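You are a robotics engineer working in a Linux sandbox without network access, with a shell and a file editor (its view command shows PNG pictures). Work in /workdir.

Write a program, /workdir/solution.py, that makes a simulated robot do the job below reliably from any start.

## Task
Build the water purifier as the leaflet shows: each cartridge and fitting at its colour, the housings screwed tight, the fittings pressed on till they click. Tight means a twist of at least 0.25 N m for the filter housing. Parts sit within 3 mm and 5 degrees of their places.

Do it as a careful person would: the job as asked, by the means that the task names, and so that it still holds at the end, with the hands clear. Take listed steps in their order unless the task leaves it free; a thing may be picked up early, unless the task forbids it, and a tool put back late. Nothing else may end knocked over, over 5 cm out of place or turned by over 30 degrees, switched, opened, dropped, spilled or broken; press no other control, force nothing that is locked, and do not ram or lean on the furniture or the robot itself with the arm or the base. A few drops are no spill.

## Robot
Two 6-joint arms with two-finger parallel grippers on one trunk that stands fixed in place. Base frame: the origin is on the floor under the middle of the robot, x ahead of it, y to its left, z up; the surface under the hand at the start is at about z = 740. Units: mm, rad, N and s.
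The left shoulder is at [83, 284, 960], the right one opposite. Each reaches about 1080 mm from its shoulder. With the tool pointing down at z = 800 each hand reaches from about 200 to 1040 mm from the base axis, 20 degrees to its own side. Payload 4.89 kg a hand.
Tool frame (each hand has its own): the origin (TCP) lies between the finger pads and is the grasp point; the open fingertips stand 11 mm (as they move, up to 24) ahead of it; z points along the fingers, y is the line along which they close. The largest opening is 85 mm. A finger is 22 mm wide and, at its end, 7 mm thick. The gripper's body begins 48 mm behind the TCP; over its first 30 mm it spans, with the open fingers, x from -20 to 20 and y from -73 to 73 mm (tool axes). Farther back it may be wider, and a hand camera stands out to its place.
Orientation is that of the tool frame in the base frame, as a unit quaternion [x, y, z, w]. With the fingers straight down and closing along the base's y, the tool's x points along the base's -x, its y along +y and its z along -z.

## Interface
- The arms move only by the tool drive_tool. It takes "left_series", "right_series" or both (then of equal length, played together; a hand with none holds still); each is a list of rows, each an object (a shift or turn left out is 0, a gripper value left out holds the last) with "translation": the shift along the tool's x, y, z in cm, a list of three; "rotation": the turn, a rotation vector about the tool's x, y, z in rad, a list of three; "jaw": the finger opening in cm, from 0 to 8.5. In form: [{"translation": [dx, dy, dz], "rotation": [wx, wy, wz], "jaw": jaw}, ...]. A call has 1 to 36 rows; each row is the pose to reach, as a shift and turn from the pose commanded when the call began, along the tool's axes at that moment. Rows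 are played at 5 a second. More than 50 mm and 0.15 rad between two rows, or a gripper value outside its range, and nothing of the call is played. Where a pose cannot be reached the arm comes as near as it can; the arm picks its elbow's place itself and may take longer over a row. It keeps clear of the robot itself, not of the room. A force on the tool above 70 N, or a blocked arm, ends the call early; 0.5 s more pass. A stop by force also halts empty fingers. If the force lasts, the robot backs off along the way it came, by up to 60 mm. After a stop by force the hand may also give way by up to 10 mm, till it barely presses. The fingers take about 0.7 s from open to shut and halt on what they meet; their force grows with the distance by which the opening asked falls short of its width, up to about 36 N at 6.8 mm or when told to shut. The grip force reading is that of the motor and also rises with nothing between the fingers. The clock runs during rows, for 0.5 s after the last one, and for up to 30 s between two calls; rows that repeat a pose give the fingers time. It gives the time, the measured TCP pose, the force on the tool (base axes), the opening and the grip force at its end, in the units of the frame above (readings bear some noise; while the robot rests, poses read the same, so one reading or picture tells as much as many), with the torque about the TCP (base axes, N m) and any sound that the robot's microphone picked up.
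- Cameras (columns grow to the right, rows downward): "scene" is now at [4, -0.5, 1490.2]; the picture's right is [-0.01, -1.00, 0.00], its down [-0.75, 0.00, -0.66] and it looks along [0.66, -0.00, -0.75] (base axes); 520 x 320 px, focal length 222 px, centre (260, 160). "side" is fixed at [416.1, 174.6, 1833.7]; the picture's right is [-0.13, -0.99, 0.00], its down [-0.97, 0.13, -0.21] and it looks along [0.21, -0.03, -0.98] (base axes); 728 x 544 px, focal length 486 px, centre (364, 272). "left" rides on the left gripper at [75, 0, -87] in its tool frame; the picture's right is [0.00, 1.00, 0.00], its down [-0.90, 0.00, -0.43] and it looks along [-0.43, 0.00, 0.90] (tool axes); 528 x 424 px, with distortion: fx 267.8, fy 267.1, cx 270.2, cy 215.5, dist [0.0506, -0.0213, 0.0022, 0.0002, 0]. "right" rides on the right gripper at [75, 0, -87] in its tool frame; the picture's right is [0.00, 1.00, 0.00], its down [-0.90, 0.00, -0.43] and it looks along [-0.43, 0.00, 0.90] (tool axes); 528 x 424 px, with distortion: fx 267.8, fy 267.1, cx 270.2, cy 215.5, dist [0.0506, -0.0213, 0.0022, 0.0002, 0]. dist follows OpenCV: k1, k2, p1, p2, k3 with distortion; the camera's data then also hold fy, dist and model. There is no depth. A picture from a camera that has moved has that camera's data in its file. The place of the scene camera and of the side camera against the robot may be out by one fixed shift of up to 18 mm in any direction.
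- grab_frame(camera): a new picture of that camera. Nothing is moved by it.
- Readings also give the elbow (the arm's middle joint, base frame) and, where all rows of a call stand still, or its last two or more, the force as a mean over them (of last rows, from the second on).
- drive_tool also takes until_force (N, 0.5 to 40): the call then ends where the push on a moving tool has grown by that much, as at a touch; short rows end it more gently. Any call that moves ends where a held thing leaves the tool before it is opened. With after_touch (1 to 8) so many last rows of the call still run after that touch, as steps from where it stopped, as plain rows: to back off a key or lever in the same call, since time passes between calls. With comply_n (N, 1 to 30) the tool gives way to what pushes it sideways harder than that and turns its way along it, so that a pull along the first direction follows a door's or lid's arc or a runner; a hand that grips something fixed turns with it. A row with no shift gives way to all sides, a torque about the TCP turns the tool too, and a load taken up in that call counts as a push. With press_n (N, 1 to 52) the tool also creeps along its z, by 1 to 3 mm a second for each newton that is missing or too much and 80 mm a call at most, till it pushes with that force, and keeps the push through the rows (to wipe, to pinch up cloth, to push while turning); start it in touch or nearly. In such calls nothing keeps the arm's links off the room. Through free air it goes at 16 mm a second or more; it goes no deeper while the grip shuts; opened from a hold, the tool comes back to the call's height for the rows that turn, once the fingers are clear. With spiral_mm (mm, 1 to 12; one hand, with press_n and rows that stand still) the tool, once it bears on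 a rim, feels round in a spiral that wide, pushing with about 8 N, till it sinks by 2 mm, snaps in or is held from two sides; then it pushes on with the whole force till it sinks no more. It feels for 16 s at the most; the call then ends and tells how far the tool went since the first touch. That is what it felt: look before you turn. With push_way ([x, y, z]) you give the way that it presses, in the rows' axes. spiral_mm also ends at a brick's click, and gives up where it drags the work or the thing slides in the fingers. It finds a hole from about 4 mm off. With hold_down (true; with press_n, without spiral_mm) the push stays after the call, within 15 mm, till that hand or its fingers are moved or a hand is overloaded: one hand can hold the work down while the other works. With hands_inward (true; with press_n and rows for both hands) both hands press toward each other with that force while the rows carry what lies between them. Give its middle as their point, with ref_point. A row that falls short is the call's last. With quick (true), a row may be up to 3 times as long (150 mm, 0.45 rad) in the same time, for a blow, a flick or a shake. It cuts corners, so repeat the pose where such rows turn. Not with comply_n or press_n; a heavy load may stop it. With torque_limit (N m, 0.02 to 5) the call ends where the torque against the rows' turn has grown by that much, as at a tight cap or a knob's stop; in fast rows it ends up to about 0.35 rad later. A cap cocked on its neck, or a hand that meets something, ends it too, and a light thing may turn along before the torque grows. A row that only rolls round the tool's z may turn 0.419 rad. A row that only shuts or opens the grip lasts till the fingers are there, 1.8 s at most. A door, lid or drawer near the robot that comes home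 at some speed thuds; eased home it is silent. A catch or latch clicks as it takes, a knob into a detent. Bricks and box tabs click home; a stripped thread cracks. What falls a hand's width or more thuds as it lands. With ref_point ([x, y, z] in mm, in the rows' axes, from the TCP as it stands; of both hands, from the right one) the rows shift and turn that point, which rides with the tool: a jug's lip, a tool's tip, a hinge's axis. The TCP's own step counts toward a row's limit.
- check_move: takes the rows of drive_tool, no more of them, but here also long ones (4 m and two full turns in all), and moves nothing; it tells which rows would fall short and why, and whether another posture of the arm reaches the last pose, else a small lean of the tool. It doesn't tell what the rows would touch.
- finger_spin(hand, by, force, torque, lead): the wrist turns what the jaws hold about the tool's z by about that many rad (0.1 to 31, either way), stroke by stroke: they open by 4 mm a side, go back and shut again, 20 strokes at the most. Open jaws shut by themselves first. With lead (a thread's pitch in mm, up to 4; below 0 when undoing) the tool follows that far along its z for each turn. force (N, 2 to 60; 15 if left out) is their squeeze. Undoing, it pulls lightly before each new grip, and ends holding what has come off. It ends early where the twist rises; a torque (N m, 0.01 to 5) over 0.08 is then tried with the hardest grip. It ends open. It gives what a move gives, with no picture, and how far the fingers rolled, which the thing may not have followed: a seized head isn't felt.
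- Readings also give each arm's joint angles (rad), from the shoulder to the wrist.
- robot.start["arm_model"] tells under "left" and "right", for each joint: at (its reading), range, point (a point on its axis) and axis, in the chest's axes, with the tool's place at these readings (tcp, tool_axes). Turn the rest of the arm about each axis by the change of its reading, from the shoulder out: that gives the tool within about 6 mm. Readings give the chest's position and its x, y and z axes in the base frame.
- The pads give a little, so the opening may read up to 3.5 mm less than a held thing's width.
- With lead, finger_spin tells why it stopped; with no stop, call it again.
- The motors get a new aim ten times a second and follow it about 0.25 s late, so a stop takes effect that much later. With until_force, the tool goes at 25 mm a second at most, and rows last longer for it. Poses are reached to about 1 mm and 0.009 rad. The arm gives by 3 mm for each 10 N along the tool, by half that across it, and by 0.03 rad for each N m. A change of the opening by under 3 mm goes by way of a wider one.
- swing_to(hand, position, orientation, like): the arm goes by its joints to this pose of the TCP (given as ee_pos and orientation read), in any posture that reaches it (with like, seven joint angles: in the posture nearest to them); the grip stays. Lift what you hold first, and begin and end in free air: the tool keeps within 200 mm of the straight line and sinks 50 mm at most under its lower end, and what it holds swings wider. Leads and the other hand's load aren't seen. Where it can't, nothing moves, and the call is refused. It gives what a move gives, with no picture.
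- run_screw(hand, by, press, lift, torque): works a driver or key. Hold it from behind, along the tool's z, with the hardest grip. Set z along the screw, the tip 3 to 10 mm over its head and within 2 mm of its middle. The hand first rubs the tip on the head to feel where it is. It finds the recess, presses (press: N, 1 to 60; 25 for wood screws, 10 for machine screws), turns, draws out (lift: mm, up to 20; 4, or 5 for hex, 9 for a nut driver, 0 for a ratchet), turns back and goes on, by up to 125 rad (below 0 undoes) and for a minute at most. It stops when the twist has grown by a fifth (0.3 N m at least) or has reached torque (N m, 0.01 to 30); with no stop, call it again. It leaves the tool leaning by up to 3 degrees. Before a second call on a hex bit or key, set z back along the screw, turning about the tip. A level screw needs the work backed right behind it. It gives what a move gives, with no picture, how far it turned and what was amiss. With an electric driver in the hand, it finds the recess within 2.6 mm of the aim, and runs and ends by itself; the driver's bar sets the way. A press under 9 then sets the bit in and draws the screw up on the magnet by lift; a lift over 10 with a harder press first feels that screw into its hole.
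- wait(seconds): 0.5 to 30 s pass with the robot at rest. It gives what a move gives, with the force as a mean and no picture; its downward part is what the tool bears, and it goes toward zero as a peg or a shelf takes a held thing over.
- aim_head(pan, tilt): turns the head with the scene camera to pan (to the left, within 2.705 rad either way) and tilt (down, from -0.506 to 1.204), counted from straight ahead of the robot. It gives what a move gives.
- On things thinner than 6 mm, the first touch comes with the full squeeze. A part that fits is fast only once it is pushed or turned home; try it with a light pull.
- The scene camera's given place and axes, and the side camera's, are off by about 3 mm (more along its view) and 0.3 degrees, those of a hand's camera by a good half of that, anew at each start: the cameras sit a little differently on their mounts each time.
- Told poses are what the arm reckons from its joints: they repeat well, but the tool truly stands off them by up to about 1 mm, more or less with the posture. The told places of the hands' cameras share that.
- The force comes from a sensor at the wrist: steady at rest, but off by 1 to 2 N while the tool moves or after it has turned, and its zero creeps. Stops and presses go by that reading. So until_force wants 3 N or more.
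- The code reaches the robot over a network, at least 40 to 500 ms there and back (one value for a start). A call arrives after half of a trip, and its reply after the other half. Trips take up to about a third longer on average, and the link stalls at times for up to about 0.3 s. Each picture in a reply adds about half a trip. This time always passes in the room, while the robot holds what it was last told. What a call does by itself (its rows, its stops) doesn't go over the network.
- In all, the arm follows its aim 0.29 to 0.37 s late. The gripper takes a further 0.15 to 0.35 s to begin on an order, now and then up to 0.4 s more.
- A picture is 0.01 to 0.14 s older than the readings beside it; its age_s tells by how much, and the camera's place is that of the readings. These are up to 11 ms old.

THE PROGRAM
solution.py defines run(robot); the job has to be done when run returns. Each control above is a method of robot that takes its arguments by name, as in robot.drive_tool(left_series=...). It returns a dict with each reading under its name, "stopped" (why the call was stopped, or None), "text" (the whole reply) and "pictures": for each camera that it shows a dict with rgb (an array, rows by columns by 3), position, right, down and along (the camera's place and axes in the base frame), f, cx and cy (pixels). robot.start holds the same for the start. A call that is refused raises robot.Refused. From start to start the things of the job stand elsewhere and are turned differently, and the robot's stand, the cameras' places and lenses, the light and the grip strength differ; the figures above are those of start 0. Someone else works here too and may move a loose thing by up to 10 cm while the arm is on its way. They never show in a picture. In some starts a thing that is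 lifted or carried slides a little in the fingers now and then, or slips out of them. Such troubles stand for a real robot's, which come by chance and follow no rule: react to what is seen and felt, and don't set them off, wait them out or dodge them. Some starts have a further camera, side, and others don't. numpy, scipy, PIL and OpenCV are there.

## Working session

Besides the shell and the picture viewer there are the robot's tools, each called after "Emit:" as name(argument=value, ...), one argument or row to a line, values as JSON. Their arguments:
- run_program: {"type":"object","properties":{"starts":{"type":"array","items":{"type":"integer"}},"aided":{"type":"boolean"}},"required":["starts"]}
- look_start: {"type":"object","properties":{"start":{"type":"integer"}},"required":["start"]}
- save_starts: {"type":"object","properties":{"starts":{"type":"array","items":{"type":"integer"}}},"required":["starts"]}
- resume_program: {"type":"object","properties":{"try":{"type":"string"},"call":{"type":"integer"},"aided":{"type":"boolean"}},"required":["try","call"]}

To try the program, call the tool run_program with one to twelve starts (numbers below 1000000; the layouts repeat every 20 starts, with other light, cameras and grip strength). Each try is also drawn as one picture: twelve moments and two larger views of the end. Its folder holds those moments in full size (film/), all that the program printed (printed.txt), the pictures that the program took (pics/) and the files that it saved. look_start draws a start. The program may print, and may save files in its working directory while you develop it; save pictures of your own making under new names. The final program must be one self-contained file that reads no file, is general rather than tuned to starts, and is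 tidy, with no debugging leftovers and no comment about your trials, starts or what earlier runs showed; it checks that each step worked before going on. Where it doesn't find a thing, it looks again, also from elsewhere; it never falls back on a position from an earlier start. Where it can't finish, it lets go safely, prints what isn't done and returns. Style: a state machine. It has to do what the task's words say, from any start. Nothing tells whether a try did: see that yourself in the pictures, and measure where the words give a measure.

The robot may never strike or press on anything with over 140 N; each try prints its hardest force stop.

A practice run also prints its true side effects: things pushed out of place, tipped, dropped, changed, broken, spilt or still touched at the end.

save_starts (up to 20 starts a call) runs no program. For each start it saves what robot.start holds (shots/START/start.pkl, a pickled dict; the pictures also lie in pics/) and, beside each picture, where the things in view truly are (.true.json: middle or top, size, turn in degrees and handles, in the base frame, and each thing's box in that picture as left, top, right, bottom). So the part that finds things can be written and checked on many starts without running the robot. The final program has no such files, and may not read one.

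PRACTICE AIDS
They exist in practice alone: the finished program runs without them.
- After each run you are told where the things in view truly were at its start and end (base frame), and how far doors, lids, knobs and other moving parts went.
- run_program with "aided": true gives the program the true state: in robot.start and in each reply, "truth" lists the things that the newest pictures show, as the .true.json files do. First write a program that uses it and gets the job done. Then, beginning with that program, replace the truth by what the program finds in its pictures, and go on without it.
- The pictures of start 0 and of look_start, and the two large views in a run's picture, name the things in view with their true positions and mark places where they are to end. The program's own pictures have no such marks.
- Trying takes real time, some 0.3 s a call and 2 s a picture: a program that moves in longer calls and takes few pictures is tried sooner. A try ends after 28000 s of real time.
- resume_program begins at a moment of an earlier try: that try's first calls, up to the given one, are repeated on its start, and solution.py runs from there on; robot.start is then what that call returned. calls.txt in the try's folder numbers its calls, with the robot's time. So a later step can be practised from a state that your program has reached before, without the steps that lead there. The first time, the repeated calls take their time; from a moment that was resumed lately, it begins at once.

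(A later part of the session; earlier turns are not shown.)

```bash
cd /workdir && ls && ls src dev runs && wc -l src/*.py && cat mk.sh && cat dev/harness.py && cat dev/ed.py
```

```text
dev
mk.sh
pics
runs
shots
solution.py
src
start0
dev:
cal0.pkl
cal0_left.pkl
cal0_right.pkl
data.py
e1.py
ed.py
fitbase.py
fitbase2.py
fitfinger.py
fitparts.py
geo.py
harness.py
lib.py
models0.py
p1.py
rec.py
scene21.pkl
scene22.pkl
scene23.pkl
scene24.pkl
scene25.pkl
scene26.pkl
scene27.pkl
scene28.pkl
scene29.pkl
scene30.pkl
scene31.pkl
scene32.pkl
scene33.pkl
scene34.pkl
scene35.pkl
scene36.pkl
scene37.pkl
scene38.pkl
scene39.pkl
scene40.pkl
t1.py
t2.py
t3.py
t4.py
t5.py
t6.py
t7.py
t8.py
top.py
truth.py
x1.py
x2.py
x3.py
x3a.py
x3b.py
x3c.py
x4.py
x5.py
xlib.py
xlib2.py

runs:
002_start0
003_start0
004_start0
005_start0
006_start0
007_start0
008_start21
008_start22
008_start23
008_start24
008_start25
008_start26
008_start27
008_start28
008_start29
008_start30
009_start31
009_start32
009_start33
009_start34
009_start35
009_start36
009_start37
009_start38
009_start39
009_start40
010_start40
011_start0
011_start21
011_start22
011_start25
012_start25
013_start25

src:
00_head.py
10_shapes.py
12_colours.py
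15_parts.py
20_grip.py
22_arm.py
30_view.py
35_find.py
40_hand.py
50_plan.py
70_job.py
   80 src/00_head.py
  159 src/10_shapes.py
   45 src/12_colours.py
  202 src/15_parts.py
   42 src/20_grip.py
   85 src/22_arm.py
  194 src/30_view.py
  249 src/35_find.py
  111 src/40_hand.py
  220 src/50_plan.py
  311 src/70_job.py
 1698 total
#!/bin/bash
# mk.sh [final] | mk.sh dev RESUME ONLY
cd /workdir
cat src/[0-9]*.py > solution.py
if [ "$1" != final ]; then echo -e "\nRESUME = ${2:-None}\nONLY = ${3:-None}" >> solution.py; cat dev/harness.py >> solution.py; [ -n "$4" ] && cat $4 >> solution.py; fi
python -m pyflakes solution.py 2>/dev/null | head; wc -l solution.py


# ================= development harness =================
import pickle, time, os, traceback
np.set_printoptions(precision=1, suppress=True, linewidth=200)
_log = open('log.txt', 'w', buffering=1)
_print = print
def log(*a): _log.write(' '.join(map(str, a)) + '\n')
def print(*a):
    log('PRINT', *a)
KINDS = {k.name: k for k in [TABLE, BASE, LEAFLET, TRAY, *KIT]}
def tilt_of(P): return np.degrees(np.arccos(np.clip(P[2, 2], -1, 1)))
def snapshot(j):
    th = j.scene.things
    return dict(table=j.scene.table, things=[(t.kind.name, t.pose.copy(), t.mounted) for t in th], left=len(j.steps), hand=j.hand.name,
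                cams={h.name: (h.mount, h.white) for h in j.hands}, held=j.held, tools={h.name: (h.tool, h.opening) for h in j.hands},
                target=th.index(j.plan.thing) if j.plan and j.plan.thing in th else None, state=getattr(j, '_state', None))
class Rec:
    def __init__(s, robot):
        s.r = robot; s.start = dict(robot.start); s.Refused = robot.Refused; s.n = 0; s.job = None; s.known = []; s.truth = []; s.t = 0
        s.f = open('rec.pkl', 'wb')
    def __getattr__(s, name):
        def call(**k):
            o = getattr(s.r, name)(**k); s.n += 1; j = s.job; s.t = o.get('t', s.t)
            s.truth = o.get('truth') or []
            rec = dict(n=s.n, name=name, args=k, reply={a: b for a, b in o.items() if a != 'pictures'})
            if name == 'grab_frame':
                rec['snap'] = snapshot(j); p = dict(o['pictures'][k['camera']]); p['png'] = cv2.imencode('.png', p.pop('rgb'))[1]; rec['picture'] = p; log(f'  {s.n} pic {k["camera"]}')
            else:
                h = j.hand.name; opts = {a: b for a, b in k.items() if 'series' not in a and a != 'push_way'}
                rows = k.get(h + '_series') or []
                heard = [l for l in o['text'].split('\n') if not l.startswith(('left', 'right', 'chest', 'head pan', 't:', 'stopped in'))]
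                if h + '_ee_pos' in o:
                    log(f"  {s.n} t{s.t:.0f} {h[0]} {name if name != 'drive_tool' else len(rows)}{' jaw%.0f' % (rows[-1]['jaw'] * 10) if rows and 'jaw' in rows[-1] else ''} {opts or ''} p{np.array(o[h+'_ee_pos'])} r{o[h+'_joint angles'][6]:.2f} F{np.array(o[h+'_ft_force'])} Tz{o[h+'_wrist_torque'][2]} w{o[h+'_width']} g{o[h+'_finger_force']:.0f}",
                        ('STOP ' + o['stopped'].replace('stopped in ', '')[:90]) if o['stopped'] else '', '|'.join(heard)[:200])
            pickle.dump(rec, s.f); s.f.flush()
            return o
        return call
    def true(s, thing):
        c = [t for t in s.truth if t['name'].endswith(thing.kind.name)]
        if not c: return ''
        t = min(c, key=lambda t: np.linalg.norm(t['centre'] - thing.middle))
        return f"ERR{thing.middle - t['centre']} tilt {tilt_of(thing.pose):.0f}/{t['tilt']}" + (f" yaw {np.degrees(heading(thing.pose[:, 0])):.1f}/{t['yaw']}" if thing.kind.keyed or thing.kind is BASE else '')
_fit = fit
def fit(body, pose, views, ways, *a, **k):
    P, q = _fit(body, pose, views, ways, *a, **k)
    if not any(f.name in ('readings', 'furniture') for f in traceback.extract_stack(limit=5)):
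        nm = [n for n, kd in KINDS.items() if kd.body is body]
        rev = any(f.name == 'review' for f in traceback.extract_stack(limit=5))
        if not rev or q < 0.4:
            log(f"      {'review' if rev else 'fit'} {nm[0] if nm else '?'} v{len(views)} w{len(ways)} d{apply(P, body.middle) - apply(pose, body.middle)} r{np.degrees(rotvec_of(P @ inverse(pose)))} q{q:.2f}")
    return P, q
def run(robot):
    R = Rec(robot)
    if RESUME:
        sn = pickle.load(open(RESUME, 'rb')); R.start.setdefault('arm_model', sn['arm_model']); R.n = sn['n']
        if 'left_ee_pos' not in R.start: R.start.update(robot.wait(seconds=0.5)); R.n += 1
    j = R.job = Job(R); t0 = time.time()
    def wrap_state(name):
        f = getattr(j, name)
        def g():
            j._state = name; c0 = time.process_time()
            if name == 'choose':
                pickle.dump({**snapshot(j), 'n': R.n, 'arm_model': R.start['arm_model']}, open(f'snap{R.n}.pkl', 'wb'))
            log(f"{name.upper()} [{j.steps[0].kind.name if j.steps else '-'}] call {R.n}")
            try: out = f()
            except (Trouble, robot.Refused): raise
            except Exception: log(traceback.format_exc()); raise
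            p = j.plan
            if name == 'survey':
                for t in j.scene.things: log('    ', t.kind.name, t.middle, R.true(t))
                for h in j.hands: log('    mount', h.mount[:3, 3] - CAMERA_MOUNT[:3, 3], np.degrees(rotvec_of(inverse(CAMERA_MOUNT) @ h.mount)) * 10)
            elif name == 'choose' and p and j.steps:
                log(f"    plan {p.hand.name} {p.thing.kind.name} at {p.thing.middle} cost {p.cost:.1f} w{p.hold.width} lean {180 - tilt_of(p.grasp):.0f}/{180 - tilt_of(p.goal @ p.hold.pose):.0f} {'mount' if p.mounts else 'DETOUR'} {p.goal[:3, 3]} cpu {time.process_time() - c0:.1f}")
            elif p and R.truth:
                if j.held is not None: p.thing.pose = j.hand.tool @ j.held
                log('    =>', R.true(p.thing), '| base', R.true(j.scene.base) if name in ('carry', 'align', 'verify', 'screw') else '')
            return out
        setattr(j, name, g)
    for st in State: wrap_state(st.name.lower())
    if RESUME:
        j.scene.table = sn['table']; j.scene.things = [Thing(KINDS[n], p, m) for n, p, m in sn['things']]; del j.steps[:len(j.steps) - sn['left']]
        for h in j.hands: h.mount, h.white = sn['cams'][h.name]
        j.hand = [h for h in j.hands if h.name == sn['hand']][0]
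        j.survey = lambda: State.CHOOSE
    if ONLY: j.steps = [s for i, s in enumerate(j.steps) if i + 16 - len(j.steps) in ONLY]
    experiment(j, R) if 'experiment' in globals() else j.run()
    log(f'END t={R.t} real={time.time() - t0:.0f} left={[s.kind.name for s in j.steps]}')
    _print(f'END t={R.t} left={[s.kind.name for s in j.steps]}')
def sub(f,a,b,c=1):
    import glob
    f=glob.glob(f'/workdir/src/{f}*.py')[0] if '/' not in f else f
    s=open(f).read(); assert a in s,(f,a); open(f,'w').write(s.replace(a,b,c))
```

```bash
cd /workdir && cat src/00_head.py src/10_shapes.py src/12_colours.py src/15_parts.py
```

```text
"""Builds the water purifier: rings, cartridges, bungs, housings, then the four fittings.

Every part is found in the hand cameras by its colour and measured by fitting its outline.
Grasps are chosen against a model of the arm and of all that stands on the table.  A state
machine (class Job) takes one part after another through find, grasp, carry, mount and verify.
Units are mm, rad, N and s; a pose is a 4 x 4 matrix in the base frame.
"""
import enum
import functools
import itertools
from dataclasses import dataclass, replace

import cv2
import numpy as np
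from scipy.spatial.transform import Rotation

# ------------------------------------------------------------------ geometry

X, Y, Z = np.eye(3)
deg, inverse = np.radians, np.linalg.inv


def unit(v):
    v = np.asarray(v, float)
    return v / np.maximum(np.linalg.norm(v, axis=-1, keepdims=True), 1e-9)


def shift(*v):
    pose = np.eye(4)
    pose[:3, 3] = np.hstack(v)
    return pose


def turn(rotvec):
    pose = np.eye(4)
    pose[:3, :3] = cv2.Rodrigues(np.asarray(rotvec, float))[0]
    return pose


def apply(pose, points):
    return np.asarray(points, float) @ pose[:3, :3].T + pose[:3, 3]


def placed(pose, position):
    out = pose.copy()
    out[:3, 3] = position
    return out


def apart(a, b):
    return np.linalg.norm(a[:3, 3] - b[:3, 3])


def rotvec_of(pose):
    return Rotation.from_matrix(pose[:3, :3]).as_rotvec()


def wrap(angle):
    return (angle + np.pi) % (2 * np.pi) - np.pi


def heading(v):
    return np.arctan2(v[1], v[0])


def angle_between(a, b):
    return np.arccos(np.clip(unit(a) @ unit(b), -1, 1))


def circle(count):
    a = np.arange(count) * 2 * np.pi / count
    return np.stack([np.cos(a), np.sin(a), 0 * a], 1)


def spaced(a, b, step):
    """Evenly spread points between a and b, the ends left out."""
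    a, b = np.asarray(a, float), np.asarray(b, float)
    count = max(1, int(np.linalg.norm(b - a) / step))
    return a + np.multiply.outer((np.arange(count) + 0.5) / count, b - a)


# ------------------------------------------------------------------ shapes
# A shape gives its distance from points, the convex pieces that it covers in a picture, and the
# edges that an eye sees.  An edge row holds a point, its tangent, the way out of the shape and a
# tint: the mix of red, green and blue that is larger inside than outside (all zero: any change).

ANY = (0, 0, 0)
LIGHT = (0.33, 0.34, 0.33)
DARK = (-0.2, -0.6, -0.2)
ORANGE = (1, 0, -1)
RED = (1, -1, 0)
GREEN = (-0.4, 1.6, -1.2)
BLUE = (-0.3, -1.2, 1.5)
YELLOW = (0.9, 0.5, -1.4)
CREAM = (1.6, 0.2, -1.8)
TEAL = (-1.6, 1, 0.4)


def edge_rows(points, tangents, outward, tint):
    return np.hstack(np.broadcast_arrays(points, tangents, outward, np.asarray(tint, float)))


def outside_distance(excess):
    return np.linalg.norm(np.maximum(excess, 0), axis=-1) + np.minimum(excess.max(-1), 0)


class Turned:
    """A solid of revolution; its profile of (radius, height) runs up the outside."""

    def __init__(self, profile, tint, frame=np.eye(4), hollow=False):
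        self.profile, self.tint, self.frame = np.array(profile, float), tint, frame
        self.radius = self.profile[:, 0].max()
        self.bore = self.profile[:, 0].min() if hollow else -self.radius
        self.low, self.high = self.profile[:, 1].min(), self.profile[:, 1].max()
        first, last = (profile[-1], profile[0]) if hollow else ((0, self.low), (0, self.high))
        runs = unit(np.diff([first, *profile, last], axis=0))
        self.normals = np.stack([runs[:, 1], -runs[:, 0]], 1)
        self.pieces = [apply(frame, np.vstack([r * circle(20) + z * Z for r, z in profile]))]

    def distance(self, points):
        p = apply(inverse(self.frame), points)
        across = abs(np.hypot(p[..., 0], p[..., 1]) - (self.radius + self.bore) / 2)
        along = abs(p[..., 2] - (self.low + self.high) / 2)
        return outside_distance(np.stack([across - (self.radius - self.bore) / 2,
                                          along - (self.high - self.low) / 2], -1))

    def edges(self, eye):
        eye = apply(inverse(self.frame), eye)
        rows = []
        for i, (r, z) in enumerate(self.profile):
            out = circle(int(np.clip(4 * r, 24, 72)))
            points = r * out + z * Z
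            below, above = (n[0] * out + n[1] * Z for n in self.normals[i:i + 2])
            rim = (below * (eye - points)).sum(1) * (above * (eye - points)).sum(1) < 0
            rows.append(edge_rows(points, np.cross(Z, out), below + above, self.tint)[rim])
        for (r, z0), (r1, z1) in zip(self.profile, self.profile[1:]):
            if r == r1 and z1 - z0 > 4 and np.hypot(*eye[:2]) > r:
                for side in (-1, 1):
                    a = heading(eye) + side * np.arccos(r / np.hypot(*eye[:2]))
                    out = np.array([np.cos(a), np.sin(a), 0])
                    line = spaced(r * out + z0 * Z, r * out + z1 * Z, max(2, (z1 - z0) / 20))
                    rows.append(edge_rows(line, Z, out, self.tint))
        return moved_edges(self.frame, np.vstack(rows))


class Tube:
    """A bent pipe along a line of closely spaced points."""
    tint = ANY

    def __init__(self, line, radius):
        self.line, self.radius = line, radius
        self.tangents = unit(np.gradient(line, axis=0))
        ball = radius * unit([p for p in itertools.product((-1, 0, 1), repeat=3) if any(p)])
        self.pieces = [np.vstack([a + ball, b + ball]) for a, b in zip(line[::3], line[3::3])]

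    def distance(self, points):
        squares = (points ** 2).sum(-1)[..., None] - 2 * points @ self.line.T + (self.line ** 2).sum(1)
        return np.sqrt(np.maximum(squares.min(-1), 0)) - self.radius

    def edges(self, eye):
        out = unit(np.cross(self.tangents, eye - self.line))
        return np.vstack([edge_rows(self.line + s * self.radius * out, self.tangents, s * out, ANY)
                          for s in (-1, 1)])


class Block:
    tint = None

    def __init__(self, low, high, frame=np.eye(4)):
        self.frame = frame @ shift(np.add(low, high) / 2)
        self.half = np.subtract(high, low) / 2
        self.pieces = [apply(frame, list(itertools.product(*zip(low, high))))]

    def distance(self, points):
        return outside_distance(abs(apply(inverse(self.frame), points)) - self.half)


class Mark:
    """Edges that are drawn on a surface, seen from the side that the surface faces."""

    def __init__(self, rows, facing):
        self.rows, self.facing = rows, facing

    def edges(self, eye):
        return self.rows[(unit(eye - self.rows[:, :3]) * self.facing).sum(1) > 0.1]


def disc_mark(centre, radius, tint, facing=Z):
    out = circle(int(np.clip(4 * radius, 24, 60)))
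    return Mark(edge_rows(centre + radius * out, np.cross(Z, out), out, tint), facing)


def band_mark(radius, height, outward, tint):
    out = circle(72)
    return Mark(edge_rows(radius * out + height * Z, np.cross(Z, out), outward, tint), out)


def oblong_mark(frame, half_x, half_y, tint, step):
    rows = []
    for out, along, reach, length in ((X, Y, half_x, half_y), (Y, X, half_y, half_x)):
        for s in (-1, 1):
            end = (length - step / 2) * along
            rows.append(edge_rows(s * reach * out + spaced(-end, end, step), along, s * out, tint))
    return Mark(moved_edges(frame, np.vstack(rows)), frame[:3, 2])


def moved_edges(pose, rows):
    rot = pose[:3, :3].T
    return np.hstack([apply(pose, rows[:, :3]), rows[:, 3:6] @ rot, rows[:, 6:9] @ rot, rows[:, 9:]])


class Body:
    """A rigid thing made of solids and marks; its origin is in the middle of its foot."""

    def __init__(self, solids, marks=()):
        self.solids, self.marks = list(solids), list(marks)
        self.tinted = [solid for solid in solids if solid.tint is not None]
        self.pieces = [piece for solid in solids for piece in solid.pieces]
        self.points = np.vstack(self.pieces)
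        self.middle = (self.points.min(0) + self.points.max(0)) / 2
        self.half = self.points.max(0) - self.middle
        self.extent = np.linalg.norm(self.points - self.middle, axis=1).max()
        self.height = self.points[:, 2].max()

    def distance(self, points):
        return np.min([solid.distance(points) for solid in self.solids], axis=0)

    def edges(self, eye):
        """The edges that the body itself neither hides nor backs with the same colour."""
        groups = [shape.edges(eye) for shape in self.tinted + self.marks]
        rows = np.vstack(groups)
        outline = np.arange(len(rows)) < sum(map(len, groups[:len(self.tinted)]))
        steps = np.geomspace(1.5, 1.5 * self.extent, 14)[:, None, None] * unit(eye - rows[:, :3])
        seen = self.distance(rows[:, :3] + steps).min(0) > -1.1
        for solid in self.tinted:
            backed = solid.distance(rows[:, :3] - steps).min(0) < -1.6
            seen &= ~(outline & backed & (rows[:, 9:] == solid.tint).all(1))
        return rows[seen]



# ------------------------------------------------------------------ colours
# A colour tells for each pixel of a view, from 0 to 1, how much the pixel looks like it.

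def ramp(value, zero, one):
    return np.clip((value - zero) / (one - zero), 0, 1)


def hue_colour(hue, spread, pale, full):
    """Hue and spread are in degrees; pale and full are the saturations that give 0 and 1."""
    def colour(view):
        off = abs((view.hue - hue + 180) % 360 - 180)
        return ramp(off, spread + 8, spread) * ramp(view.saturation, pale, full)
    return colour


def black(view):
    return ramp(view.light, 0.7, 0.45) * ramp(view.saturation, 0.24, 0.12)


def relief(view):
    """By what share each pixel's red, green and blue exceed those of its surroundings."""
    around = cv2.medianBlur(np.clip(view.rgb * 128, 0, 255).astype(np.uint8), 45) / np.float32(128)
    return (view.rgb - around) / around.mean(-1, keepdims=True).clip(0.3)


def bright(view):
    return ramp(relief(view).min(-1), 0.1, 0.3)


def chrome(view):
    """Thin mirroring metal has no colour of its own, but differs from what lies around it."""
    return ramp(contrast(relief(view), np.zeros(3, np.float32)), 0.06, 0.2)


orange = hue_colour(-50, 12, 0.15, 0.4)
red = hue_colour(-6, 14, 0.12, 0.3)
gold = hue_colour(-85, 18, 0.08, 0.25)
cream = hue_colour(-78, 16, 0.05, 0.1)
green = hue_colour(-148, 10, 0.12, 0.3)
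teal = hue_colour(-173, 12, 0.06, 0.12)
blue = hue_colour(132, 20, 0.15, 0.35)
pale_blue = hue_colour(138, 24, 0.05, 0.11)
brown = hue_colour(-52, 20, 0.1, 0.18)


# ------------------------------------------------------------------ the kit

DECK = 32.0
BOSS_TOP = DECK + 12
BOSS_X = (-84.5, 0.0, 84.5)
BOSS_Y = 30.2
PEG_X = (-98.7, -34.25, 34.25, 98.7)
PEG_Y = -40.2
TABLE_HALF_WIDTH = 700.0
TRAY_HALF = np.array([158.0, 142.0])
TRAY_FLOOR = 4.0
TRAY_RIM = 14.0
RAIL_TOP = 12.7
CARD = turn(deg(30) * Y)


@dataclass(frozen=True)
class Grip:
    """Where the fingers may take a part: round a point, with their tips `beyond` mm past it.
    The less sure a grip is, the higher is its cost."""
    point: tuple
    width: float
    beyond: float
    headings: tuple = tuple(range(0, 360, 15))
    cost: float = 0.0


@dataclass(eq=False)
class Kind:
    """A sort of thing.  Its spots (colour, points, weight) are what a search looks for; its rests
    are the turns, in degrees, that take it from upright into each pose in which it can lie;
    its heading is within `sweep` degrees of straight ahead.  A round thing's outline shows no
    heading; a keyed part is mounted at the base's heading."""
    name: str
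    body: Body
    spots: list = ()
    rests: tuple = ()
    grips: tuple = ()
    round: bool = True
    keyed: bool = False
    sweep: float = 180

    def resting(self):
        for rotvec in (0 * Y, *self.rests):
            pose = turn(deg(rotvec))
            middle = apply(pose, self.body.middle) * rotvec.any()
            yield shift(-middle[:2], -apply(pose, self.body.points)[:, 2].min()) @ pose


def hoops(radius, *heights, count=6):
    return np.vstack([radius * circle(count) + height * Z for height in heights])


def table_kind():
    """The origin is in the middle of the top's front edge; the floor shows before it and on its right."""
    def border(out):
        corner = np.array([-out, -TABLE_HALF_WIDTH - out, 0])
        return np.vstack([spaced(corner, corner + 1100 * Y, 70), spaced(corner, corner + 400 * X, 40)])

    outline = oblong_mark(shift(1000, 0, 0), 1000, TABLE_HALF_WIDTH, (-1, 0, 1.3), 15)
    near = (outline.rows[:, 0] < 400) & (outline.rows[:, 1] < 400)
    top = Block((0, -TABLE_HALF_WIDTH, -30), (900, TABLE_HALF_WIDTH, 0))
    spots = [(brown, border(8), 1), (brown, border(-8), -1)]
    return Kind("table", Body([top], [Mark(outline.rows[near], Z)]), spots, round=False, sweep=15)


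def base_kind():
    on_white = (-0.7, 0, -0.3)
    solids = [Block((-127, -67, 0), (127, 67, DECK - 1))]
    for x, tint in zip(BOSS_X, ((0, 0.3, -1), DARK, on_white)):
        at = shift(x, BOSS_Y, 0)
        solids.append(Turned([(23, DECK), (23, BOSS_TOP)], None, at))
        solids.append(Turned([(5.7, BOSS_TOP), (5.7, DECK + 26), (4.7, DECK + 27)], tint, at))
    solids += [Turned([(5, DECK), (5, DECK + 14)], None, shift(x, PEG_Y, 0)) for x in PEG_X]
    tints = ((-0.8, -0.3, 0.3), (0, -0.2, -0.8), (0, -0.5, -0.5), DARK)
    marks = [disc_mark(np.array([x, PEG_Y, DECK]), 13, tint) for x, tint in zip(PEG_X, tints)]
    marks += [oblong_mark(shift(x, -9, DECK), 18, 4.3, tint, 2) for x, tint in zip(BOSS_X[1:], (DARK, on_white))]
    marks.append(oblong_mark(shift(0, 0, DECK - 1.1), 127.7, 67.7, LIGHT, 8))
    spots = [(colour, hoops(9, DECK, count=4) + (x, PEG_Y, 0), 0.25) for x, colour in zip(PEG_X, (blue, gold, red))]
    spots.append((green, spaced((70, -9, DECK), (100, -9, DECK), 10), 0.25))
    return Kind("base", Body(solids, marks), spots, round=False)


def leaflet_kind():
    solids = [Block((-2, -212, 0), (8, 212, 306), CARD), Block((0, -212, 0), (190, 212, 8))]
    outline = oblong_mark(CARD @ shift(0, 0, 155.5) @ turn(-np.pi / 2 * Y), 148.5, 210, ANY, 8)
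    icons = ((orange, [(77, 180)]), (red, [(-166, 180), (-148, 44), (-147, 138)]), (blue, [(76, 95), (-93, 44)]),
             (pale_blue, [(-100, 72), (-134, 72), (-168, 72)]))
    spots = [(colour, apply(CARD, [(0, *place) for place in places]), 0.25) for colour, places in icons]
    return Kind("leaflet", Body(solids, [outline]), spots, round=False, sweep=45)


def tray_kind():
    (a, b), solids = TRAY_HALF, []
    for side in (np.eye(4), turn(np.pi * Z)):
        solids += [Block((a - 5, -b, 0), (a, b, TRAY_RIM), side), Block((-a, b - 5, 0), (a, b, TRAY_RIM), side)]
    inner, outer = (oblong_mark(shift(0, 0, TRAY_RIM), a + d, b + d, ANY, 55).rows[:, :3] for d in (-8, 10))
    outline = oblong_mark(shift(0, 0, TRAY_RIM - 1), a, b, TEAL, 8)
    return Kind("tray", Body(solids, [outline]), [(teal, inner, 1), (teal, outer, -1)], round=False, sweep=90)


def ring_kind():
    body = Body([Turned([(24.7, 0), (28.7, 0), (29.75, 1.8), (28.7, 3.6), (24.7, 3.6), (23.7, 1.8)], DARK, hollow=True)])
    spots = [(black, hoops(26.7, 2, count=16), 1.3), (black, hoops(13, 2), -0.7), (black, hoops(38, 2), -0.6)]
    return Kind("sealing ring", body, spots, grips=(Grip((0, 0, 1.8), 59, 3.3),))


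def cartridge_kind(name, tint, colour):
    body = Body([Turned([(19.65, 0), (19.65, 90.6)], tint)], [disc_mark(90.6 * Z, 6.5, DARK)])
    spots = [(colour, hoops(16, 6, 32, 58, 86), 1), (colour, hoops(32, 102), -0.5)]
    return Kind(f"{name} cartridge", body, spots, (90 * Y,), (Grip((0, 0, 74), 39, 13),))


def bung_kind():
    body = Body([Turned([(4.5, 0), (5.4, 1), (5.4, 10.3)], ORANGE),
                 Turned([(11.75, 10.3), (11.75, 19.9), (11.3, 20.4)], ORANGE)])
    spots = [(orange, np.vstack([hoops(9, 12, 19), hoops(3, 2, count=3)]), 1), (orange, hoops(22, 18), -0.8)]
    grips = tuple(Grip((0, 0, z), 23.5, 3.5, cost=cost) for z, cost in ((15.5, 0), (17.7, 1.2), (10.8, 1.2)))
    return Kind("top bung", body, spots, (90 * Y, 180 * Y), grips)


def housing_kind():
    bands = [band_mark(28.9, 14, Z, BLUE), band_mark(28.9, 95.5, -Z, BLUE), band_mark(28.9, 112.4, Z, BLUE)]
    body = Body([Turned([(28.9, 0), (28.9, 112.9), (26.6, 115.2)], BLUE)], bands)
    spots = [(pale_blue, hoops(25, 5, 40, 75, 110), 1), (pale_blue, hoops(42, 128), -0.5)]
    return Kind("filter housing", body, spots, (90 * Y,), (Grip((0, 0, 101), 58, 14),))


def knob_kind():
    body = Body([Turned([(9, 0), (9, 13.5)], RED), Turned([(13.6, 13.5), (13.6, 25.5), (11.5, 27.6)], RED)],
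                [disc_mark(0 * Z, 5.5, DARK, -Z)])
    spots = [(red, np.vstack([hoops(11, 15, 26), hoops(6, 2, count=4)]), 1)]
    return Kind("tap knob", body, spots, (85 * Y, 180 * Y), (Grip((0, 0, 17), 27.5, 4),))


def gauge_kind():
    body = Body([Turned([(8.7, 0), (8.7, 16.8)], YELLOW), Turned([(17.15, 16.8), (17.15, 29.7)], YELLOW)],
                [disc_mark(29.7 * Z, 15.05, (-0.3, 0, 1)), disc_mark(0 * Z, 5.5, DARK, -Z)])
    spots = [(gold, np.vstack([hoops(15.5, 18, 27, count=8), hoops(6, 2, count=4)]), 1),
             (bright, hoops(9, 30), 0.4), (gold, hoops(30, 27), -0.6), (bright, hoops(26, 30), -0.4)]
    return Kind("pressure gauge", body, spots, (65 * Y, 180 * Y), (Grip((0, 0, 19.5), 34, 4),), keyed=True)


def elbow_kind():
    nozzle = shift(0, 0, 23.9) @ turn(-np.pi / 2 * Y)
    body = Body([Turned([(9.25, 0), (9.25, 30.3), (6.75, 32.8)], BLUE),
                 Turned([(6.83, 0), (6.83, 20.1)], BLUE, nozzle), Turned([(5.5, 20.1), (5.5, 23.2)], None, nozzle)])
    spots = [(blue, np.vstack([hoops(6, 3, 28, count=4), apply(nozzle, hoops(3, 17, count=4))]), 1)]
    grips = (Grip((-7, 0, 19), 32.4, 4, (90, 270)), Grip((0, 0, 19), 18.5, 4, (0, 180)))
    return Kind("inlet elbow", body, spots, (90 * X, -90 * X, -50 * Y, 180 * Y), grips, round=False, keyed=True)


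def spout_kind():
    a = np.linspace(0, np.pi, 34)
    arc = np.stack([0 * a, 30 * np.cos(a) - 30, 97.2 + 30 * np.sin(a)], 1)
    line = np.vstack([spaced(37.4 * Z, arc[0], 3), arc, spaced(arc[-1], arc[-1] - 12 * Z, 3)])
    body = Body([Turned([(9.5, 0), (9.5, 33.4), (5.5, 37.4)], ANY), Tube(line, 3.9)])
    beside = np.vstack([line[19::8] + side * X for side in (-14, 14)])
    spots = [(chrome, np.vstack([line[::3], 10 * Z, 25 * Z]), 1), (chrome, beside, -0.8)]
    grips = (Grip((0, -7, 104), 7.9, 18, (90, 270)), Grip((0, 0, 25), 19, 3, (0, 90, 180, 270)))
    return Kind("spout", body, spots, (90 * Y, -90 * Y), grips, round=False, keyed=True)


TABLE, BASE, LEAFLET, TRAY = table_kind(), base_kind(), leaflet_kind(), tray_kind()
RING, BUNG, HOUSING = ring_kind(), bung_kind(), housing_kind()
CARTRIDGES = (cartridge_kind("sediment", CREAM, cream), cartridge_kind("carbon", DARK, black),
              cartridge_kind("membrane", GREEN, green))
ELBOW, GAUGE, KNOB, SPOUT = FITTINGS = elbow_kind(), gauge_kind(), knob_kind(), spout_kind()
KIT = {HOUSING: 3, **dict.fromkeys(CARTRIDGES, 1), KNOB: 1, BUNG: 3, GAUGE: 1, ELBOW: 1, RING: 3, SPOUT: 1}


@dataclass(eq=False)
class Thing:
    kind: Kind
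    pose: np.ndarray
    mounted: bool = False

    @property
    def middle(self):
        return apply(self.pose, self.kind.body.middle)

    @property
    def top(self):
        return (self.kind.body.points @ self.pose[2, :3]).max() + self.pose[2, 3]

    @property
    def upright(self):
        return self.pose[2, 2] > 0.95

    def pieces(self):
        return [apply(self.pose, piece) for piece in self.kind.body.pieces]

    def distance(self, points, limit):
        """The distance of points from the thing, as far as it is under the limit."""
        body, local = self.kind.body, apply(inverse(self.pose), points)
        near = (abs(local - body.middle) < body.half + np.expand_dims(limit, -1)).all(-1)
        distances = np.zeros(near.shape) + limit
        if near.any():
            distances[near] = np.minimum(distances[near], body.distance(local[near]))
        return distances
```

```bash
cd /workdir && cat src/20_grip.py src/22_arm.py src/30_view.py
```

```text
# ------------------------------------------------------------------ the gripper and the arm

CAMERA_MOUNT = np.array([[0, -0.9026, -0.4304, 75], [1, 0, 0, 0], [0, -0.4304, 0.9026, -87.3], [0, 0, 0, 1]])
FINGERS_DOWN = turn(np.pi * Y)
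WIDEST = 85.0


def tip_ahead(opening):
    """How far the fingertips stand ahead of the TCP; they move on an arc."""
    return np.sqrt(57.5 ** 2 - (opening / 2 - 5.7) ** 2) - 33


def finger_pieces(opening):
    """The fingers, their links and the palm as convex pieces in the tool frame."""
    gap, tip = opening / 2, tip_ahead(opening)
    knee = (62 + 0.11 * opening, -57 - 0.26 * opening)
    outlines = [
        (11, [(gap, tip), (gap + 7, tip), (gap + 13, tip - 12), (gap + 14, tip - 40), (gap, tip - 40)]),
        (14, [(gap + 1, tip - 38), (gap + 15, tip - 38), (gap + 30, tip - 47), (knee[0] + 3, knee[1]),
              (knee[0] - 10, knee[1] - 6), (gap + 1, tip - 48)]),
        (20, [(gap + 2, tip - 41), (gap + 13, tip - 41), (gap + 14, tip - 48), (22, -92), (7, -88)]),
        (14, [(0, -50), (16, -50), (28, -60), (0, -60)]),
        (30, [(0, -67), (30, -67), (38, -95), (0, -95)])]
    return [np.array([(x, side * y, z) for x in (-half, half) for y, z in outline], float)
            for half, outline in outlines for side in (-1, 1)]


def pads_body():
    """The outlines of the wide open fingertips as the hand's own camera sees them."""
    gap, tip = 42.6, tip_ahead(85.2)
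    lines = (((11, gap + 1.5, tip - 3.7), (11, gap + 6, tip - 3.7), Z),
             ((-6, gap, tip - 0.5), (8, gap, tip - 0.5), -Y),
             ((-10.7, gap, tip - 7), (-10.7, gap, tip - 33), -Y),
             ((11, gap + 6.6, tip - 1.5), (11, gap + 6.6, tip - 7), Y))
    rows = [edge_rows(spaced(a, b, 0.7) * side, unit(np.subtract(b, a)) * side, out * side, DARK)
            for a, b, out in lines for side in ((1, -1, 1), (1, 1, 1))]
    return Body([Block((-1, -1, -1), (1, 1, 1))], [Mark(np.vstack(rows), unit(X - Z))])


PADS = pads_body()



def hand_balls(opening):
    """Balls (x, y, z, radius) in the tool frame that together hold the gripper and its camera."""
    gap, tip = opening / 2, tip_ahead(opening)
    knuckle, knee = (0, gap + 17, tip - 53, 14), (0, 51 + 0.11 * opening, -60 - 0.26 * opening, 14)
    finger = np.array([
        *[(x, gap + 3.5, tip - 3.5, 3.5) for x in (-7.5, 0, 7.5)],
        *[(x, gap + r, tip - z, r) for x in (-4.5, 4.5) for z, r in ((12, 6.5), (22, 7), (33, 7))],
        *[(x, gap + 8, tip - 49, 9) for x in (-11, 11)],
        *np.linspace(knuckle, knee, 3), (0, 14, -68, 19), (0, 40, -90, 22), (-40, 8, -105, 20)])
    body = [(0, 0, z, 44) for z in (-105, -140, -175, -210)] + [(80, 0, -104, 30), (52, 0, -125, 20)]
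    return np.vstack([finger, finger * (1, -1, 1, 1), body])


def carried(poses, balls):
    """The balls as they stand at each of the poses."""
    points = balls[:, :3] @ poses[..., :3, :3].swapaxes(-1, -2) + poses[..., None, :3, 3]
    return np.concatenate([points, np.broadcast_to(balls[:, 3:], points[..., :1].shape)], -1)


class Arm:
    """The geometry of one arm with its elbow up.  Its methods take arrays of tool poses."""
    TOOL, LINK, OFFSET = 242.0, 100.0, 134.0
    FOLDED, STRETCHED = 190.0, 812.0
    ROLL = 2.95

    def __init__(self, root):
        self.root, self.side = root, np.sign(root[1])

    def wrist(self, positions, axes):
        """The wrist's last pivot, the way of the link before it, and the normal of the arm's plane."""
        pivot = positions - self.TOOL * axes
        x, y = np.moveaxis(pivot - self.root, -1, 0)[:2]
        pan = np.arctan2(y, x) + self.side * np.arcsin(self.OFFSET / np.hypot(x, y).clip(self.OFFSET))
        normal = np.stack([-np.sin(pan), np.cos(pan), 0 * pan], -1)
        return pivot, unit(np.cross(axes, normal)), normal

    def roll(self, tools):
        """The angle of the last joint; it falls as the tool turns about its z."""
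        link = self.wrist(tools[..., :3, 3], tools[..., :3, 2])[1]
        return np.arctan2(-(link * tools[..., :3, 1]).sum(-1), -(link * tools[..., :3, 0]).sum(-1))

    def rolled(self, positions, axes, rolls):
        """The tool poses with these positions, z axes and angles of the last joint."""
        link = self.wrist(positions, axes)[1]
        x = np.sin(rolls)[..., None] * np.cross(axes, link) - np.cos(rolls)[..., None] * link
        tools = np.zeros(x.shape[:-1] + (4, 4))
        tools[..., :3, :] = np.stack(np.broadcast_arrays(x, np.cross(axes, x), axes, positions), -1)
        tools[..., 3, 3] = 1
        return tools

    def strain(self, tools):
        """A cost that grows near the arm's limits and is endless beyond them."""
        pivot, link, normal = self.wrist(tools[..., :3, 3], tools[..., :3, 2])
        span = np.linalg.norm(np.cross(pivot - self.LINK * link - self.root, normal), axis=-1)
        roll, sideways = abs(self.roll(tools)), abs((tools[..., :3, 2] * normal).sum(-1))
        shares = np.array([ramp(span, 740, self.STRETCHED), ramp(span, 300, self.FOLDED),
                           ramp(roll, 2.6, self.ROLL), ramp(sideways, 0.6, 0.88)])
        return np.where(shares.max(0) < 1, (shares ** 2).sum(0), np.inf)

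    def wrist_balls(self, tools):
        pivot, link, normal = self.wrist(tools[..., :3, 3], tools[..., :3, 2])
        points = np.stack([pivot] + [pivot - self.LINK * link + self.side * d * normal for d in (0, 70, 140)], -2)
        return np.concatenate([points, np.full(points[..., :1].shape, 58)], -1)

    def balls(self, tools, of_hand):
        return np.concatenate([carried(tools, of_hand), self.wrist_balls(tools)], -2)

    def within_reach(self, tool):
        """The nearest pose that the arm reaches on the level line from its root."""
        way = unit((tool[:3, 3] - self.root) * (1, 1, 0))
        tools = np.array([shift(d * way) @ tool for d in sorted(range(-250, 120, 5), key=abs)])
        return tools[np.isfinite(self.strain(tools)).argmax()]

    def line(self, start, end, step, twist):
        """Poses on the straight way to the end, at most a step and a twist apart, with an even roll."""
        def spread(count):
            return self.rolled(np.linspace(start[:3, 3], end[:3, 3], count + 1),
                               unit(np.linspace(start[:3, 2], end[:3, 2], count + 1)),
                               np.linspace(self.roll(start), self.roll(end), count + 1))

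        trial = Rotation.from_matrix(spread(16)[:, :3, :3])
        turning = 16 * (trial[1:] * trial[:-1].inv()).magnitude().max()
        return list(spread(int(max(apart(start, end) / step, turning / twist)) + 1)[1:])

# ------------------------------------------------------------------ pictures and fitting

def straightened(picture):
    """A picture's pixels without the lens's distortion, the mask of those that exist, and its lens."""
    lens = np.array([[picture["f"], 0, picture["cx"]], [0, picture.get("fy", picture["f"]), picture["cy"]], [0, 0, 1]])
    rgb = picture["rgb"].astype(np.float32)
    maps = cv2.initUndistortRectifyMap(lens, np.array(picture.get("dist", np.zeros(5))), None, lens,
                                       rgb.shape[1::-1], cv2.CV_32FC1)
    exists = cv2.remap(np.ones(rgb.shape[:2], np.uint8), *maps, cv2.INTER_NEAREST)
    return cv2.remap(rgb, *maps, cv2.INTER_CUBIC, borderMode=cv2.BORDER_REPLICATE), exists, lens


def grown(mask, by):
    return cv2.dilate(mask, np.ones((2 * by + 1, 2 * by + 1), np.uint8), borderValue=1)


class View:
    """A hand camera's picture.  Once balanced, its colours are such that the table is about (1, 1, 1)."""

    def __init__(self, picture, tool, opening, mount):
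        rgb, exists, self.lens = straightened(picture)
        self.rgb = cv2.GaussianBlur(rgb, (0, 0), 0.7)
        self.tool = tool
        self.remount(mount)
        fingers = self.cover([apply(tool, piece) for piece in finger_pieces(opening)])
        self.free = 1 - grown(fingers | (1 - exists), 3)
        self.hue = self.saturation = self.light = None

    def remount(self, mount):
        pose = self.tool @ mount
        self.eye, self.matrix = pose[:3, 3], self.lens @ inverse(pose)[:3]

    def balance(self, white):
        self.rgb /= white.astype(np.float32)
        logs = np.log(self.rgb.clip(0) + 0.04)
        reds, blues = logs[..., 0] - logs[..., 1], logs[..., 2] - logs[..., 1]
        self.hue, self.saturation = np.degrees(np.arctan2(blues, reds)), np.hypot(reds, blues)
        self.light = self.rgb.mean(-1)

    def project(self, points):
        q = apply(self.matrix, points)
        return q[..., :2] / np.maximum(q[..., 2:], 1)

    def sample(self, image, pixels):
        flat = pixels.reshape(-1, 2).astype(np.float32)
        grid = np.resize(flat, (len(flat) // 1024 + 1, 1024, 2))
        values = cv2.remap(image, grid, None, cv2.INTER_LINEAR)
        return values.reshape(-1, *image.shape[2:])[:len(flat)].reshape(pixels.shape[:-1] + image.shape[2:])

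    def shows(self, points):
        return self.sample(self.free, self.project(points)) > 0

    def cover(self, pieces):
        mask = np.zeros(self.rgb.shape[:2], np.uint8)
        for piece in pieces:
            corners = np.round(np.clip(self.project(piece), -3000, 3000) * 8).astype(np.int32)
            cv2.fillConvexPoly(mask, cv2.convexHull(corners), 1, shift=3)
        return mask

    def normals(self, rows):
        """The pixels of edge rows and their outward normals in the picture."""
        pixels = self.project(rows[:, :3])
        along = self.project(rows[:, :3] + 0.2 * rows[:, 3:6]) - pixels
        normals = unit(np.stack([along[:, 1], -along[:, 0]], 1))
        out = self.project(rows[:, :3] + 0.2 * rows[:, 6:9]) - pixels
        return pixels, normals * np.where((normals * out).sum(1) < 0, -1, 1)[:, None]


def table_white(views, table):
    """The commonest colour on the table top, which is the table's own grey."""
    points = np.mgrid[500:1100:10, -650:650:10, table:table + 1].reshape(3, -1).T
    pixels = np.vstack([view.sample(view.rgb, view.project(points))[view.shows(points)] for view in views])
    chroma = np.log(pixels.clip(1))
    chroma -= chroma.mean(1, keepdims=True)
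    mode = np.median(chroma, 0)
    for share in (50, 40, 30, 30):
        apart = np.linalg.norm(chroma - mode, axis=1)
        alike = apart <= np.percentile(apart, share)
        mode = np.median(chroma[alike], 0)
    return np.exp(mode) * np.median(pixels[alike])


@dataclass
class Match:
    """A body's edge points beside the edges that a view shows for them."""
    view: View
    points: np.ndarray
    normals: np.ndarray
    found: np.ndarray
    weights: np.ndarray

    def errors(self, pose):
        return ((self.view.project(apply(pose, self.points)) - self.found) * self.normals).sum(1)


def contrast(step, tints):
    """How well colour steps from inside to outside suit their tints."""
    grey = step.mean(-1, keepdims=True)
    untinted = np.sqrt(grey[..., 0] ** 2 + 2 * ((step - grey) ** 2).sum(-1))
    return np.where(tints.any(-1), (step * tints).sum(-1), untinted)


def hidden_by(things, points, eye):
    sight = points + np.arange(2, 170, 6)[:, None, None] * unit(eye - points)
    hidden = np.zeros(len(points), bool)
    for thing in things:
        hidden |= thing.distance(sight, 2).min(0) < 1
    return hidden


def match_edges(view, body, pose, reach, others=(), masked=True):
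    rows = body.edges(apply(inverse(pose), view.eye))
    if masked:
        points = apply(pose, rows[:, :3])
        rows = rows[view.shows(points) & ~hidden_by(others, points, view.eye)]
    pixels, normals = view.normals(moved_edges(pose, rows))
    offsets = np.arange(-reach - 1.5, reach + 1.6, 0.5)
    line = pixels[:, None] + offsets[:, None] * normals[:, None]
    aside = normals[:, None, ::-1] * (1, -1)
    colours = view.sample(view.rgb, np.array([line - aside, line, line + aside])).mean(0)
    response = contrast(colours[:, :-4] - colours[:, 4:], rows[:, None, 9:])
    offsets, middle = offsets[3:-3], response[:, 1:-1]
    peaks = np.where((middle >= response[:, :-2]) & (middle >= response[:, 2:]), middle, 0)
    best = (peaks / (1 + (offsets / reach) ** 2)).argmax(1)
    index = np.arange(len(rows))
    before, top, after = (response[index, best + k] for k in range(3))
    where = offsets[best] + np.clip(0.25 * (after - before) / np.maximum(2 * top - before - after, 1e-6), -0.5, 0.5)
    weights = np.clip((peaks[index, best] - 0.025) / 0.06, 0, 1)
    return Match(view, rows[:, :3], normals, pixels + where[:, None] * normals, weights)


def robust_step(errors_of, weights, spread, stiffness, strayed):
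    """One Gauss-Newton solution that discounts outliers and is held near zero by a stiffness."""
    count = len(stiffness)
    errors = errors_of(np.zeros(count))
    slopes = np.stack([(errors_of(1e-3 * e) - errors) / 1e-3 for e in np.eye(count)], 1)
    step = np.zeros(count)
    for _ in range(6):
        weighted = slopes.T * weights / (1 + ((errors + slopes @ step) / spread) ** 2)
        step = -np.linalg.solve(weighted @ slopes + np.diag(stiffness), weighted @ errors + stiffness * strayed)
    return step


def freedom(shifts=(), turns=()):
    """The ways in which a fit may move a body: a step of 1 is 1 mm or 1 degree."""
    return np.array([[*v, 0, 0, 0] for v in shifts] + [[0, 0, 0, *deg(v)] for v in turns])


def fit(body, pose, views, ways, reaches=(6, 4, 2.5, 2), others=()):
    """Moves a body onto its edges in the views; gives the pose and the share of edges found there."""
    pivot = apply(pose, body.middle)
    total = np.zeros(len(ways))

    def pose_at(amounts):
        move = amounts @ ways
        return shift(pivot + move[:3]) @ turn(move[3:]) @ shift(-pivot) @ pose

    for reach in reaches:
        matches = [match_edges(view, body, pose_at(total), reach, others) for view in views]
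        weights = np.concatenate([m.weights for m in matches])
        if len(weights) < 12:
            return pose, 0.0

        def errors_of(step):
            return np.concatenate([m.errors(pose_at(total + step)) for m in matches])

        total = total + robust_step(errors_of, weights, reach / 4, np.full(len(ways), 0.02), total)
    return pose_at(total), float(np.mean(weights * np.exp(-0.5 * errors_of(0) ** 2)))


def calibrate(views, base):
    """Finds how a camera sits on its hand from views of the base and of the fingertips."""
    def arrange(amounts):
        mount = shift(amounts[:3]) @ CAMERA_MOUNT @ turn(deg(amounts[3:6]))
        for view in views:
            view.remount(mount)
        return mount, shift(amounts[6:9]) @ base @ turn(deg(amounts[9]) * Z)

    total = np.zeros(10)
    stiffness = np.array([0.3] * 3 + [30] * 3 + [0.001, 0.001, 10, 0.001])
    for reach in (9, 6, 4, 2, 2):
        pose = arrange(total)[1]
        on_base = [match_edges(view, BASE.body, pose, reach) for view in views]
        on_pads = [match_edges(view, PADS, view.tool, reach, masked=False) for view in views]
        weights = np.concatenate([m.weights for m in on_base + on_pads])

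        def errors_of(step):
            pose = arrange(total + step)[1]
            return np.concatenate([m.errors(pose) for m in on_base] + [m.errors(m.view.tool) for m in on_pads])

        total = total + robust_step(errors_of, weights, reach / 4, stiffness, total)
    return *arrange(total), float(np.mean(weights * np.exp(-0.5 * errors_of(0) ** 2)))
```

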